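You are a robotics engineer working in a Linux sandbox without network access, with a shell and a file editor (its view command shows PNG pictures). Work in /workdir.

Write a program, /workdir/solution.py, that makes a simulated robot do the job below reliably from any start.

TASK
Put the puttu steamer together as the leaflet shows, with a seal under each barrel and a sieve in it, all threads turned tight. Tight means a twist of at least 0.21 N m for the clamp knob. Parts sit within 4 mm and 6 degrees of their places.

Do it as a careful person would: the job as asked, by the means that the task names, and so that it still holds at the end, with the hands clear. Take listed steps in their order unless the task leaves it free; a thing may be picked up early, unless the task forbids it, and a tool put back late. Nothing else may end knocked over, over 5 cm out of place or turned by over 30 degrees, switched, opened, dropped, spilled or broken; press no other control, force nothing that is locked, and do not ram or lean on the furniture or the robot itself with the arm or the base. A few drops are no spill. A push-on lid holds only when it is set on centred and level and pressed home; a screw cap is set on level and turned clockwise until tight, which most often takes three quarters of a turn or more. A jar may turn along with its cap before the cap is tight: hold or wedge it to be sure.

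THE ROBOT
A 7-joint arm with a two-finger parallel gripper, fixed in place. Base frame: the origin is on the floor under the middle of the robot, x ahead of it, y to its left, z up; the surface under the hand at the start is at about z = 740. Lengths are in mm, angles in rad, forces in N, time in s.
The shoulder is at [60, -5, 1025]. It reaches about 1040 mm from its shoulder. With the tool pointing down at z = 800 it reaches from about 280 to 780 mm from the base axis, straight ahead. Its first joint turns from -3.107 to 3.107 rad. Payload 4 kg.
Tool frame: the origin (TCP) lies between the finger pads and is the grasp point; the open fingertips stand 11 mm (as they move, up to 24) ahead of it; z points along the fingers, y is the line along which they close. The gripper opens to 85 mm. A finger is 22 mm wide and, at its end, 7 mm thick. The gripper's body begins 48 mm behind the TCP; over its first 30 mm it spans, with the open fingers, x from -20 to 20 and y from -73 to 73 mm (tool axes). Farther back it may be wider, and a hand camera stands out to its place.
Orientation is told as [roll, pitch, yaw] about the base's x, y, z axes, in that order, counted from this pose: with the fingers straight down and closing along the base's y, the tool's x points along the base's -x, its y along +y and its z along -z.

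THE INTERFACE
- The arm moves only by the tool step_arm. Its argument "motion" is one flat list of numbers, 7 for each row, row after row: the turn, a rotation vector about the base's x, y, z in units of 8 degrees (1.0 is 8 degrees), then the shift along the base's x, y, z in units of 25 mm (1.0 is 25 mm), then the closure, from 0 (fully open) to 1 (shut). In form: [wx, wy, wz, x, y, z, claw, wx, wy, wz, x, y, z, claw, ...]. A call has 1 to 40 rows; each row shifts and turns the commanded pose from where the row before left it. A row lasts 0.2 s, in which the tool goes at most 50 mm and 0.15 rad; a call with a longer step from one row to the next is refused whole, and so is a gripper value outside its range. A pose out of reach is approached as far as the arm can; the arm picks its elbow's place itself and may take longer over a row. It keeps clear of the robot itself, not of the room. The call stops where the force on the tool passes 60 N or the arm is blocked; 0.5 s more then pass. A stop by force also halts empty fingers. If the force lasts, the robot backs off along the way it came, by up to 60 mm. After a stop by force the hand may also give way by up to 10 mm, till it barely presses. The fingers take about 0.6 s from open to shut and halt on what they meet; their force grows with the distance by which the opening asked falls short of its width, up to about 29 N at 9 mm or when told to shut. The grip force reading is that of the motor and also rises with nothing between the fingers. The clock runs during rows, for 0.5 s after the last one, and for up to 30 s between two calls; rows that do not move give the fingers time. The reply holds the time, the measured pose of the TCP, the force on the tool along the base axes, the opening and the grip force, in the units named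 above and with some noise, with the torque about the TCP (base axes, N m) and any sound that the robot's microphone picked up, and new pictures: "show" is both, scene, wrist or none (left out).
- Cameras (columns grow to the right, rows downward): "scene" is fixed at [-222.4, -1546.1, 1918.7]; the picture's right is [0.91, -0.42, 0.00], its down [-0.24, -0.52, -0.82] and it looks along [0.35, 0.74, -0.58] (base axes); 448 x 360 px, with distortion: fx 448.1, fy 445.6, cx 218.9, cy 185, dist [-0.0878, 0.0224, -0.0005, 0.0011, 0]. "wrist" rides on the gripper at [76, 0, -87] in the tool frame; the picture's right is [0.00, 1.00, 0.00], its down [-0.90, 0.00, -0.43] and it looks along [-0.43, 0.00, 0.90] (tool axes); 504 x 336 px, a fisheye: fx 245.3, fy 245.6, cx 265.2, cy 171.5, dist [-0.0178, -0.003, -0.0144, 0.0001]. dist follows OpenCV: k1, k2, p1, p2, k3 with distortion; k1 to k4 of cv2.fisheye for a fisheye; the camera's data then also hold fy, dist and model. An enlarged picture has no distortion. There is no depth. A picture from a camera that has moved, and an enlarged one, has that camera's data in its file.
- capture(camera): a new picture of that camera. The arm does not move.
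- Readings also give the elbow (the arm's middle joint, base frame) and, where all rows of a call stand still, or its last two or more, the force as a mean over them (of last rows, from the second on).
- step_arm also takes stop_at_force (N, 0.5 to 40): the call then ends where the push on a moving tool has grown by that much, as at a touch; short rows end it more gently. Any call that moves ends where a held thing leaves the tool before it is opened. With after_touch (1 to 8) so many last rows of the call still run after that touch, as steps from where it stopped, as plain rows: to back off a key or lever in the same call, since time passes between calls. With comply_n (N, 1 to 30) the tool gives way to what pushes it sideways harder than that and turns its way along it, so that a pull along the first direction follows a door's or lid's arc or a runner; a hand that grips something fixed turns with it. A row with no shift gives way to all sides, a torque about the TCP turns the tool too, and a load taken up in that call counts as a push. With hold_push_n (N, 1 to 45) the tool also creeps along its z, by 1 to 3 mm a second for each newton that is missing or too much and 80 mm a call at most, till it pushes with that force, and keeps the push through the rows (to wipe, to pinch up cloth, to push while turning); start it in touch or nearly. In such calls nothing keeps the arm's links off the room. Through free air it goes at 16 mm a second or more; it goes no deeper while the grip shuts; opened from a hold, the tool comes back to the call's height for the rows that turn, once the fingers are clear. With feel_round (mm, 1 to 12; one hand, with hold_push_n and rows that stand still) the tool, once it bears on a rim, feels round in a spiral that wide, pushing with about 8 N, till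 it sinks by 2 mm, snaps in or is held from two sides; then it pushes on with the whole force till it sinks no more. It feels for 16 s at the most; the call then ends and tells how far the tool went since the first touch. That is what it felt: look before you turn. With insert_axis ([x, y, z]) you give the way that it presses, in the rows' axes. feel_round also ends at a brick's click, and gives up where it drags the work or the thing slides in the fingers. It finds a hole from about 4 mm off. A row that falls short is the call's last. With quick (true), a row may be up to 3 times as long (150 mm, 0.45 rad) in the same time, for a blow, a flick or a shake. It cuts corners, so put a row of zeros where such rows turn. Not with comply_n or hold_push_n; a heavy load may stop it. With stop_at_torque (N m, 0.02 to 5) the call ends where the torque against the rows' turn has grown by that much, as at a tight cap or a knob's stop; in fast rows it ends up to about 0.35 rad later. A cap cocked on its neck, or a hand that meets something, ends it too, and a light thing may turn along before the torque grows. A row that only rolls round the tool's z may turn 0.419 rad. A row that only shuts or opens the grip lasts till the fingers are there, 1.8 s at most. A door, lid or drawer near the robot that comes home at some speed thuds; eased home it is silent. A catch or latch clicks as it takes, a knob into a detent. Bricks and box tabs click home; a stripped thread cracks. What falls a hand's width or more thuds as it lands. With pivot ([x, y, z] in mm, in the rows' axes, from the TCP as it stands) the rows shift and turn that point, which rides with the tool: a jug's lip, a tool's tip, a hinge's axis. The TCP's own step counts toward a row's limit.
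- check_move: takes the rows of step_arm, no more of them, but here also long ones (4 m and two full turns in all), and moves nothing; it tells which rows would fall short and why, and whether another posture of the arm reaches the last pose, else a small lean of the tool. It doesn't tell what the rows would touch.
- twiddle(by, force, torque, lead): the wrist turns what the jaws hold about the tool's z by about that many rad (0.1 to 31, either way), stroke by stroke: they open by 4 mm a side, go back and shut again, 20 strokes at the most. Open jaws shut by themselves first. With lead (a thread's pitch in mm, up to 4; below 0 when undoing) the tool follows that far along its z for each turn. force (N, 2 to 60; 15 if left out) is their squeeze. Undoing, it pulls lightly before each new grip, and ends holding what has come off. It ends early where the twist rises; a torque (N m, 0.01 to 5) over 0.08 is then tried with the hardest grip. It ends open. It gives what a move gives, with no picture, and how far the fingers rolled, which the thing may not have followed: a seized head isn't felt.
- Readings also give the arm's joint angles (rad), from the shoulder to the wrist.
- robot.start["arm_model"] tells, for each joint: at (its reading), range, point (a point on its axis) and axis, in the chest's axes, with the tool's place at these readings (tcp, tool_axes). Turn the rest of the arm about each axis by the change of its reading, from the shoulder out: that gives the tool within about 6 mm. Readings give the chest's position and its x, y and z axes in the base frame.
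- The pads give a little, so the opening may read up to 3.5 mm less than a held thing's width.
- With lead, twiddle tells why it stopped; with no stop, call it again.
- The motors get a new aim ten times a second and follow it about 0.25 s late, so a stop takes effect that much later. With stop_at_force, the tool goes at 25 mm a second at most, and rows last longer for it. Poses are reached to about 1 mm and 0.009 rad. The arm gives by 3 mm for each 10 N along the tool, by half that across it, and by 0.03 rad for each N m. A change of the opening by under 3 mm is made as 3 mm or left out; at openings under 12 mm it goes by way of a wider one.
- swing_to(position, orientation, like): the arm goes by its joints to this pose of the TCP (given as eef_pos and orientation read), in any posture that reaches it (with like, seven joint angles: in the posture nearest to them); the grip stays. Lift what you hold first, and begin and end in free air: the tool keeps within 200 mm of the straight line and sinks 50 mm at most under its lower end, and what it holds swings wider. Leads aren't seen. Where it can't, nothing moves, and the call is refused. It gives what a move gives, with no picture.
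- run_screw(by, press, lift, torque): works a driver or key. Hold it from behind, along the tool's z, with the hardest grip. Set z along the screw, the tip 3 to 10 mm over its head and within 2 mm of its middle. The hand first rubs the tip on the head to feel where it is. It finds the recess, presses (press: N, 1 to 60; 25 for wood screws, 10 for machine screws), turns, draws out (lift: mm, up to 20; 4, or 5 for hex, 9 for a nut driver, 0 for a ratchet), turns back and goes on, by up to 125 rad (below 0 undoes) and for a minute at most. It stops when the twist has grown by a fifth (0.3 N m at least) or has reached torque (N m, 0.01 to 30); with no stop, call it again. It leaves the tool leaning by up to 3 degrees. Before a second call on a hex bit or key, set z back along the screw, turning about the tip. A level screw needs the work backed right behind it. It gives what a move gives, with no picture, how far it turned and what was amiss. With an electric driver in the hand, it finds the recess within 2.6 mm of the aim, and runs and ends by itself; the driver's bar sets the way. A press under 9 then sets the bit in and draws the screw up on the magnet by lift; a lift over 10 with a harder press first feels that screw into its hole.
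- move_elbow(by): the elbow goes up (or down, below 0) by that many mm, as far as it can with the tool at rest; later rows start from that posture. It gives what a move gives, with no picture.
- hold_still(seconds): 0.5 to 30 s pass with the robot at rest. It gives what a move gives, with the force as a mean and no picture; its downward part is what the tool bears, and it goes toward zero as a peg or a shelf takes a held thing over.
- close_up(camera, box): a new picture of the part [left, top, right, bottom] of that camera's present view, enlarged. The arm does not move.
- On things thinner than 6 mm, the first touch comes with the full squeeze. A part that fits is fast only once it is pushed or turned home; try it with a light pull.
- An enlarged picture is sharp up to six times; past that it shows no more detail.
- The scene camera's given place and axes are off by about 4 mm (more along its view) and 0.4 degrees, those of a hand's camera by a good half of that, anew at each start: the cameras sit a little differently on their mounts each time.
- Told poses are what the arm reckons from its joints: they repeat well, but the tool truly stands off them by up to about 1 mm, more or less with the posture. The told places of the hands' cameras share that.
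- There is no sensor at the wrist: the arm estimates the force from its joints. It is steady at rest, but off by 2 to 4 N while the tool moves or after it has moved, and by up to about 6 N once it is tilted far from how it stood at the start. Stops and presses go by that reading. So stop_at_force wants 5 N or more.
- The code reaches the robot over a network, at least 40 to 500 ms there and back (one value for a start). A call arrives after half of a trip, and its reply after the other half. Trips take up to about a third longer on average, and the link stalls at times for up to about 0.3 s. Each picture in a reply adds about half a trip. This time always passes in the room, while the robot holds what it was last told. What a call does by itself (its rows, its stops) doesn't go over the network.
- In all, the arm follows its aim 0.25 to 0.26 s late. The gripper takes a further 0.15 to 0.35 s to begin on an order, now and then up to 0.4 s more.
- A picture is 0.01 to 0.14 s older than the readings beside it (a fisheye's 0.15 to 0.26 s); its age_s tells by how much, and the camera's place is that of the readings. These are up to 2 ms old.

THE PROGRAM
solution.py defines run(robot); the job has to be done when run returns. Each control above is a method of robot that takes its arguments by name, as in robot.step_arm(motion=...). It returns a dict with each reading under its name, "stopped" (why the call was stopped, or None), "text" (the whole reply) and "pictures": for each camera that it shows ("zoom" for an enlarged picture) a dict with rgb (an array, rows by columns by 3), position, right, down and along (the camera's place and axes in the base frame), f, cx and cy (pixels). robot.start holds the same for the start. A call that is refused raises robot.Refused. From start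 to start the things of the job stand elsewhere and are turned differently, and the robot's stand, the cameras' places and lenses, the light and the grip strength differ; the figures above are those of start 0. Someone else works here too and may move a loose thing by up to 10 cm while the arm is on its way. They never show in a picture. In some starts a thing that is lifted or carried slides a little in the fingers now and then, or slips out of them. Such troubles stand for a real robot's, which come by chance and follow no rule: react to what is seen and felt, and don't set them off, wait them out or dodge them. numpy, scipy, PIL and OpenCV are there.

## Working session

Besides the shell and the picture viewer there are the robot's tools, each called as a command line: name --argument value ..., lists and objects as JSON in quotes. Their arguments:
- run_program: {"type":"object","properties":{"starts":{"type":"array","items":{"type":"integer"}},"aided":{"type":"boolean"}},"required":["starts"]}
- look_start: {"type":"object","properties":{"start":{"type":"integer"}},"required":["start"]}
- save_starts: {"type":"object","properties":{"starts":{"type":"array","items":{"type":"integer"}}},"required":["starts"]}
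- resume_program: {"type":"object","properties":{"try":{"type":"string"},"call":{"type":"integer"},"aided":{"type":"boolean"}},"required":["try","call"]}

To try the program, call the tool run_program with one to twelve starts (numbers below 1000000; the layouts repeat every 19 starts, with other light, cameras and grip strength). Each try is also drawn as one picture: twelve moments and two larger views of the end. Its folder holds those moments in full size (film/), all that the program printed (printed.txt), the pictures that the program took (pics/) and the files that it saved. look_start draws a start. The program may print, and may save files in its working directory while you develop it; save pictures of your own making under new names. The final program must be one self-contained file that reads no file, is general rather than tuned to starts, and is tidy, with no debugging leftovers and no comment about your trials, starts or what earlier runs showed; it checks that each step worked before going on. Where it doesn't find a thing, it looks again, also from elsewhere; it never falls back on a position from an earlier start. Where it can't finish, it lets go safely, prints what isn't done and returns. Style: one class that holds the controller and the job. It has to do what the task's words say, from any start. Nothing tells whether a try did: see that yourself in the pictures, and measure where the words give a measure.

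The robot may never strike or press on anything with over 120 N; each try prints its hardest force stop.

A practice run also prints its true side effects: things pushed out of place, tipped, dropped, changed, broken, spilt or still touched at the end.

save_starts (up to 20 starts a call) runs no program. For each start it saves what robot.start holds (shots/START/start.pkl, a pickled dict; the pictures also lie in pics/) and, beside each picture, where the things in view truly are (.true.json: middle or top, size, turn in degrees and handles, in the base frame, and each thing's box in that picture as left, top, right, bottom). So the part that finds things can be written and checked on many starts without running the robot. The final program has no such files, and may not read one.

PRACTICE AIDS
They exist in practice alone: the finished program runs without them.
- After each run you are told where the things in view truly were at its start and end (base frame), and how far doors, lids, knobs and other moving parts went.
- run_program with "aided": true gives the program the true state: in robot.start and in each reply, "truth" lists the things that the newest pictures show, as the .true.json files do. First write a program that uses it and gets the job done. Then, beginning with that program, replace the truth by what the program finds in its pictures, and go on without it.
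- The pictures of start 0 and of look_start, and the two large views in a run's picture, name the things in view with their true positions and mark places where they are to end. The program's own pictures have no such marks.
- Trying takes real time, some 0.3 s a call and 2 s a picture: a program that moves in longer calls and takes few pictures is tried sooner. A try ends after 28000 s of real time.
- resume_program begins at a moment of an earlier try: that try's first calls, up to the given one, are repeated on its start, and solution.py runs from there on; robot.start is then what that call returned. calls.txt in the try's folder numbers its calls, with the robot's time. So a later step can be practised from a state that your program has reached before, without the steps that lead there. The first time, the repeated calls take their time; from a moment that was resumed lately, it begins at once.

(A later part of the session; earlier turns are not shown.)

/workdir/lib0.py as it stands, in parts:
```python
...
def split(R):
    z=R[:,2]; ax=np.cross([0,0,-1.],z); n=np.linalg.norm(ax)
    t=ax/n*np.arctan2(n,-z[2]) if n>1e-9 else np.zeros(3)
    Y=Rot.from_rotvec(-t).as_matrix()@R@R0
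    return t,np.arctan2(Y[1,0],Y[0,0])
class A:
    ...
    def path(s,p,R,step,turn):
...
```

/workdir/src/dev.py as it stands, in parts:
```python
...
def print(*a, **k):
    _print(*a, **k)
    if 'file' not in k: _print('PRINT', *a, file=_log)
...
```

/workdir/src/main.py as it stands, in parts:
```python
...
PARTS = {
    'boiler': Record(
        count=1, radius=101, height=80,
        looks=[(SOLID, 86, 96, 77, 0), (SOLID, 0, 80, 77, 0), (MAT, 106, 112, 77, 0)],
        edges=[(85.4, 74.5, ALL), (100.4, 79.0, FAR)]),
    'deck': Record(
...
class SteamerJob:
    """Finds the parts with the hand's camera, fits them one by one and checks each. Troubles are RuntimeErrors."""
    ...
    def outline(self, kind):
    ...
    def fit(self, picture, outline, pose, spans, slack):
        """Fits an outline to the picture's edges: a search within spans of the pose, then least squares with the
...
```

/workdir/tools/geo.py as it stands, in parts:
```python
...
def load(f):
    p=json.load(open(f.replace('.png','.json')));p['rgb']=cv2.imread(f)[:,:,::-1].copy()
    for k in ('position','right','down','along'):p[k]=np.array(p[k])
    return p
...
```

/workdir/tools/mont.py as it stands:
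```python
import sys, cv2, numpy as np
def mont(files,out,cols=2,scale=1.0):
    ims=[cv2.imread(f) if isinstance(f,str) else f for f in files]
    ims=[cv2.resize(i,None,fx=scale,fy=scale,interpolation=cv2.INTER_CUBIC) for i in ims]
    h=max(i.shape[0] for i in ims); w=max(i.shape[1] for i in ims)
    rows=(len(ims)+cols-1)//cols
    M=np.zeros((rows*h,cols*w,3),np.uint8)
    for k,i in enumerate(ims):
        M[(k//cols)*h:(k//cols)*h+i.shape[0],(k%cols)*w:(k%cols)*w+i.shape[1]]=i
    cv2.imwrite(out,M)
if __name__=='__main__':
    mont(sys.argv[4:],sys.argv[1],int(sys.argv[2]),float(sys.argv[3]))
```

```bash
cd /workdir; cat > tools/t_load2.py <<'E'
import sys,pickle,glob,numpy as np
sys.path[:0]=['/workdir/src']
import main
np.set_printoptions(precision=1,suppress=True,linewidth=200)
N = {'nozzle seal':'seal','boiler gasket':'gasket','barrel sieve':'sieve','clamp knob':'knob','puttu barrel':'barrel','nozzle deck':'deck','vent weight':'weight','barrel lid':'lid'}
j=main.SteamerJob.__new__(main.SteamerJob); j.fitted=dict.fromkeys(main.ORDER,0)
rows={}
for f in sorted(glob.glob('runs/027_start*/fits/*measure_load*.pkl')):
    d=pickle.load(open(f,'rb')); k=d['kind']; j.mount=d['mount']
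    if len(sys.argv)>1 and k not in sys.argv[1:]: continue
    c=[t for t in d['truth'] if N.get(t['name'])==k]; h=main.PARTS[k].height/2
    tr=None
    if c:
        t=min(c,key=lambda t:np.linalg.norm(t['centre']-d['pose'][:3]-[0,0,h])); tr=t['centre']-np.array([0,0,h])
        if np.linalg.norm(tr-d['pose'][:3])>30: tr=None
    if tr is None: tr=d['pose'][:3]; t={'tilt':-1}
    if k=='deck': tr[:2]=d['pose'][:2]
    R=d['hand'][1]; fw=R[:,0]*[1,1,0]; fw/=np.linalg.norm(fw); B=np.array([fw,np.cross([0,0,1],fw),[0,0,1]])
    sp,sl={'gasket':([14,14,6,0,0,0],[8,8,5,.05,.05,0]),'seal':([3,3,7,0,0,0],[1.5,1.5,5,.1,.1,0]),'deck':([0,0,8,0,0,.06],[1,1,5,0,0,.1])}.get(k,([0,0,8,0,0,0],[.7,.7,5,0,0,0]))
    res,share=j.fit(d['pic'],j.outline(k),d['pose'],sp,sl)
    rows.setdefault(k,[]).append((f.split('start')[1].replace('/fits/',':')[:6],B@(tr-d['pose'][:3]),B@(res[:3]-tr),share,t['tilt'],np.degrees(np.arccos(-R[2,2])),np.degrees(np.hypot(*res[3:5]))))
for k,r in rows.items():
    a=np.array([x[1] for x in r]); b=np.array([x[2] for x in r])
    print(k,len(r),'fit-truth',b.mean(0),b.std(0),'share',np.percentile([x[3] for x in r],[0,50])*100, 'tilt',np.percentile([x[6] for x in r],[50,90]))
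    for x in r:
        if abs(x[1][2])>2 or np.abs(x[2]).max()>2 or x[4]>1: print('   ',x[0],x[1],x[2],f'{x[3]:.2f} tilt {x[4]} est {x[6]:.0f} lean {x[5]:.0f}')
E
python3 tools/t_load2.py; python3 tools/mont.py v/a.png 4 0.7 runs/027_start1/fits/056*.jpg runs/027_start9/fits/066*.jpg runs/027_start9/fits/057*.jpg runs/027_start0/fits/026*.jpg runs/027_start1/fits/*measure_load_lid.jpg runs/027_start9/fits/078*.jpg
```

```text
gasket 11 fit-truth [ 0.4  1.3 -0.4] [0.6 0.6 0.5] share [61.5 64.8] tilt [0.3 0.5]
    13:011 [-5.2 -0.7  0.2] [ 0.5  2.4 -0.5] 0.63 tilt 0 est 0 lean 0
    6:013_ [ 9.1 -0.5 -0.2] [0.6 2.4 0.2] 0.62 tilt 0 est 1 lean 17
deck 20 fit-truth [ 0.6  0.4 -0.7] [0.7 0.6 0.4] share [65.2 67.4] tilt [0.2 0.4]
    5:014_ [ 0.   0.  -4.6] [ 0.4 -0.1 -0.7] 0.66 tilt 0 est 0 lean 0
    5:015_ [ 0.   0.  -4.2] [ 1.2  1.4 -0.8] 0.66 tilt 1 est 0 lean 0
    5:016_ [ 0.   0.  -5.4] [1.3 1.7 0.2] 0.69 tilt 0 est 0 lean 0
    9:014_ [ 0.   0.  -5.7] [ 1.  -0.  -0.8] 0.72 tilt 0 est 0 lean 0
    9:015_ [ 0.   0.  -5.7] [ 1.1  1.2 -0.9] 0.66 tilt 0 est 0 lean 0
    9:016_ [ 0.   0.  -4.9] [ 1.   1.1 -1.6] 0.66 tilt 0 est 0 lean 0
    9:019_ [ 0.  0. -3.] [ 0.8  0.2 -0.9] 0.67 tilt 0 est 0 lean 0
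    9:020_ [ 0.   0.  -2.3] [ 1.3  0.6 -1.6] 0.65 tilt 0 est 0 lean 0
    9:021_ [ 0.   0.  -3.5] [ 1.5  1.1 -0.9] 0.66 tilt 0 est 0 lean 0
knob 32 fit-truth [-0.1 -0.2 -0.5] [0.6 0.4 0.4] share [68.1 82.1] tilt [0.2 0.3]
    0:026_ [ 0.2  0.1 -2.4] [-0.6 -0.1 -0.9] 0.83 tilt 0 est 0 lean 0
    9:032_ [-0.7  0.3  0.4] [ 0.1 -0.8 -0.5] 0.75 tilt 2 est 0 lean 0
weight 10 fit-truth [ 0.3 -0.4 -0.6] [0.7 0.4 0.3] share [73.  83.1] tilt [0.2 0.4]
seal 29 fit-truth [ 0.2  0.  -0.4] [0.5 0.7 0.4] share [72.5 75.1] tilt [0.3 1.9]
    0:047_ [ 0.9 -1.  -2.4] [-0.2 -0.2 -0.7] 0.79 tilt 6 est 5 lean 0
    13:049 [-0.5  0.6 -2.8] [0.6 0.6 0. ] 0.77 tilt 6 est 6 lean 0
    6:057_ [-0.5  0.1 -0.4] [1.1 0.2 0.1] 0.80 tilt 180 est 1 lean 0
    9:057_ [ 0.1 -1.3 -4.8] [ 0.4 -1.3 -0.9] 0.77 tilt 9 est 9 lean 0
barrel 26 fit-truth [ 0.9 -0.1 -1.1] [0.8 0.9 0.7] share [36.6 74.6] tilt [0.2 0.4]
    11:064 [-0.5  0.8 -0.1] [ 0.9 -0.3 -3.9] 0.37 tilt 0 est 0 lean 17
    13:060 [-3.7 -1.9  2.6] [ 3.3  1.6 -0.3] 0.70 tilt 1 est 0 lean 1
    9:074_ [-0.4  1.2  0.5] [ 0.4 -1.9 -2. ] 0.81 tilt 0 est 0 lean 0
sieve 19 fit-truth [ 0.1 -0.1  0.5] [0.6 0.6 2.1] share [30.9 58.2] tilt [0.2 0.3]
    12:074 [ 0.2  0.  -0.7] [ 0.3 -0.2  2. ] 0.49 tilt 0 est 0 lean 34
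    3:076_ [-0.3  0.3  0.5] [ 0.2 -0.2  8.7] 0.33 tilt 0 est 0 lean 40
lid 16 fit-truth [ 0.3 -0.1  0.4] [0.6 0.5 0.5] share [51.7 72.8] tilt [0.1 0.3]
    7:087_ [ 0.3 -0.7  0.2] [0.3 0.4 1.6] 0.52 tilt 3 est 0 lean 12
```

View /workdir/v/a.png

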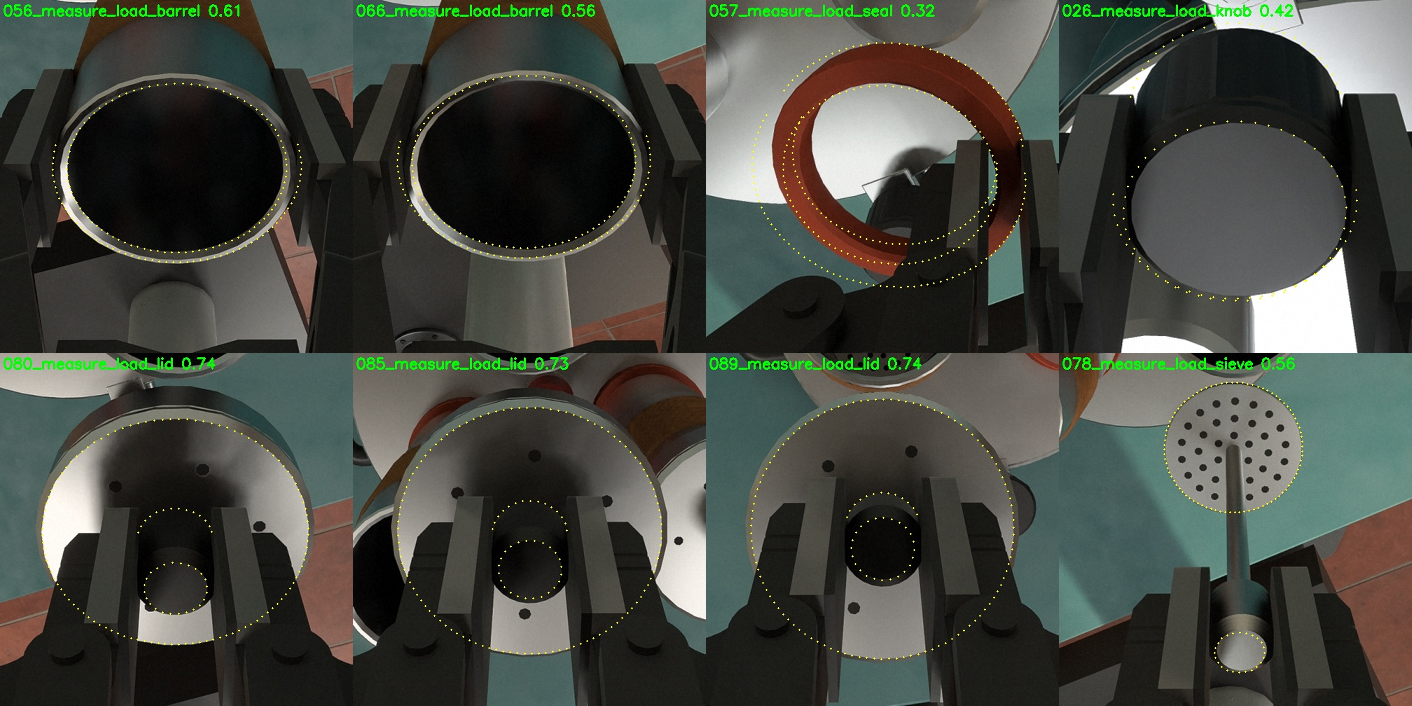

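```bash
cd /workdir; for k in 0 1 3 5 6 7 9 11 12 13; do echo -n "$k: "; grep TWISTS runs/027_start$k/log.txt | python3 -c "
import sys,re
for l in sys.stdin:
    a=l.split('[')[0].split(); v=[float(x) for x in l.split('[')[1].strip(' ]\n').split()]
    print(f'n{a[1]} max{max(v[-8:]):.2f} last3 {sum(v[-3:])/len(v[-3:]):.2f} |',end=' ')
print()"; done; grep END runs/027_start0/log.txt | cut -c1-700; ls runs/027_start0/fits | tail -6 | tr '\n' ' '; python3 - <<'E'
import pickle,sys,glob,cv2
sys.path[:0]=['tools']
from mont import mont
ims=[pickle.load(open(f,'rb'))['pic']['rgb'][:,:,::-1].copy() for f in sorted(glob.glob('runs/027_start0/fits/*locate_deck*.pkl'))[-4:-2]+sorted(glob.glob('runs/027_start5/fits/*locate_deck*.pkl'))[-1:]]
mont(ims,'v/a.png',3,0.9)
E
```

```text
0: n51 max0.32 last3 0.15 | n45 max0.39 last3 0.34 | n50 max0.45 last3 0.31 | n4 max0.60 last3 0.37 | n3 max0.45 last3 0.39 | n5 max0.41 last3 0.33 | 
1: n48 max0.63 last3 0.36 | n45 max0.42 last3 0.32 | n44 max0.50 last3 0.38 | n6 max0.39 last3 0.33 | n3 max0.54 last3 0.39 | n3 max0.46 last3 0.35 | 
3: n72 max0.33 last3 0.18 | n46 max0.32 last3 0.30 | n45 max0.36 last3 0.29 | n9 max0.38 last3 0.19 | n3 max0.38 last3 0.36 | n7 max0.33 last3 0.28 | 
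5: n57 max0.43 last3 0.39 | n41 max0.42 last3 0.36 | n44 max0.43 last3 0.26 | n3 max0.43 last3 0.35 | n9 max0.45 last3 0.33 | n10 max0.42 last3 0.29 | 
6: n50 max0.45 last3 0.32 | n41 max0.37 last3 0.32 | n44 max0.42 last3 0.39 | n5 max0.55 last3 0.37 | n4 max0.33 last3 0.31 | n2 max0.79 last3 0.66 | 
7: n48 max0.43 last3 0.33 | n42 max0.40 last3 0.37 | n45 max0.56 last3 0.37 | n3 max0.55 last3 0.38 | n3 max0.41 last3 0.36 | n4 max0.52 last3 0.41 | 
9: n51 max0.31 last3 0.27 | n42 max0.55 last3 0.33 | n45 max0.44 last3 0.39 | n5 max0.43 last3 0.29 | n4 max0.43 last3 0.31 | n5 max0.45 last3 0.27 | 
11: n48 max0.34 last3 0.27 | n42 max0.46 last3 0.34 | n44 max0.40 last3 0.30 | n6 max0.35 last3 0.29 | n6 max0.54 last3 0.36 | n6 max0.46 last3 0.35 | 
12: n51 max0.37 last3 0.33 | n41 max0.39 last3 0.27 | n44 max0.44 last3 0.40 | n4 max0.41 last3 0.29 | n7 max0.37 last3 0.28 | n3 max0.46 last3 0.40 | 
13: n51 max0.38 last3 0.35 | n43 max0.40 last3 0.30 | n45 max0.30 last3 0.26 | n7 max0.51 last3 0.18 | n12 max0.30 last3 0.21 | n13 max0.40 last3 0.29 | 
END [('gasket', [448.0, -120.0, 819.0], 0), ('deck', [455.0, -107.0, 839.0], 0), ('weight', [448.0, -119.0, 852.0], 0), ('seal', [419.0, -163.0, 849.0], 27), ('barrel', [646.0, 410.0, 808.0], 0), ('sieve', [276.0, -597.0, 792.0], 0), ('lid', [406.0, -570.0, 756.0], 0), ('seal', [502.0, -118.0, 832.0], 0), ('barrel', [354.0, 355.0, 808.0], 0), ('sieve', [664.0, -484.0, 792.0], 0), ('lid', [251.0, -240.0, 756.0], 0), ('seal', [464.0, -75.0, 846.0], 30), ('barrel', [614.0, 314.0, 808.0], 0), ('sieve', [350.0, -718.0, 792.0], 0), ('lid', [578.0, -632.0, 756.0], 0), ('knob', [505.0, -21.0, 840.0], 0)]
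053_locate_deck_deck.jpg 053_locate_deck_deck.pkl 054_locate_deck_deck.jpg 054_locate_deck_deck.pkl 055_locate_deck_deck.jpg 055_locate_deck_deck.pkl 
```

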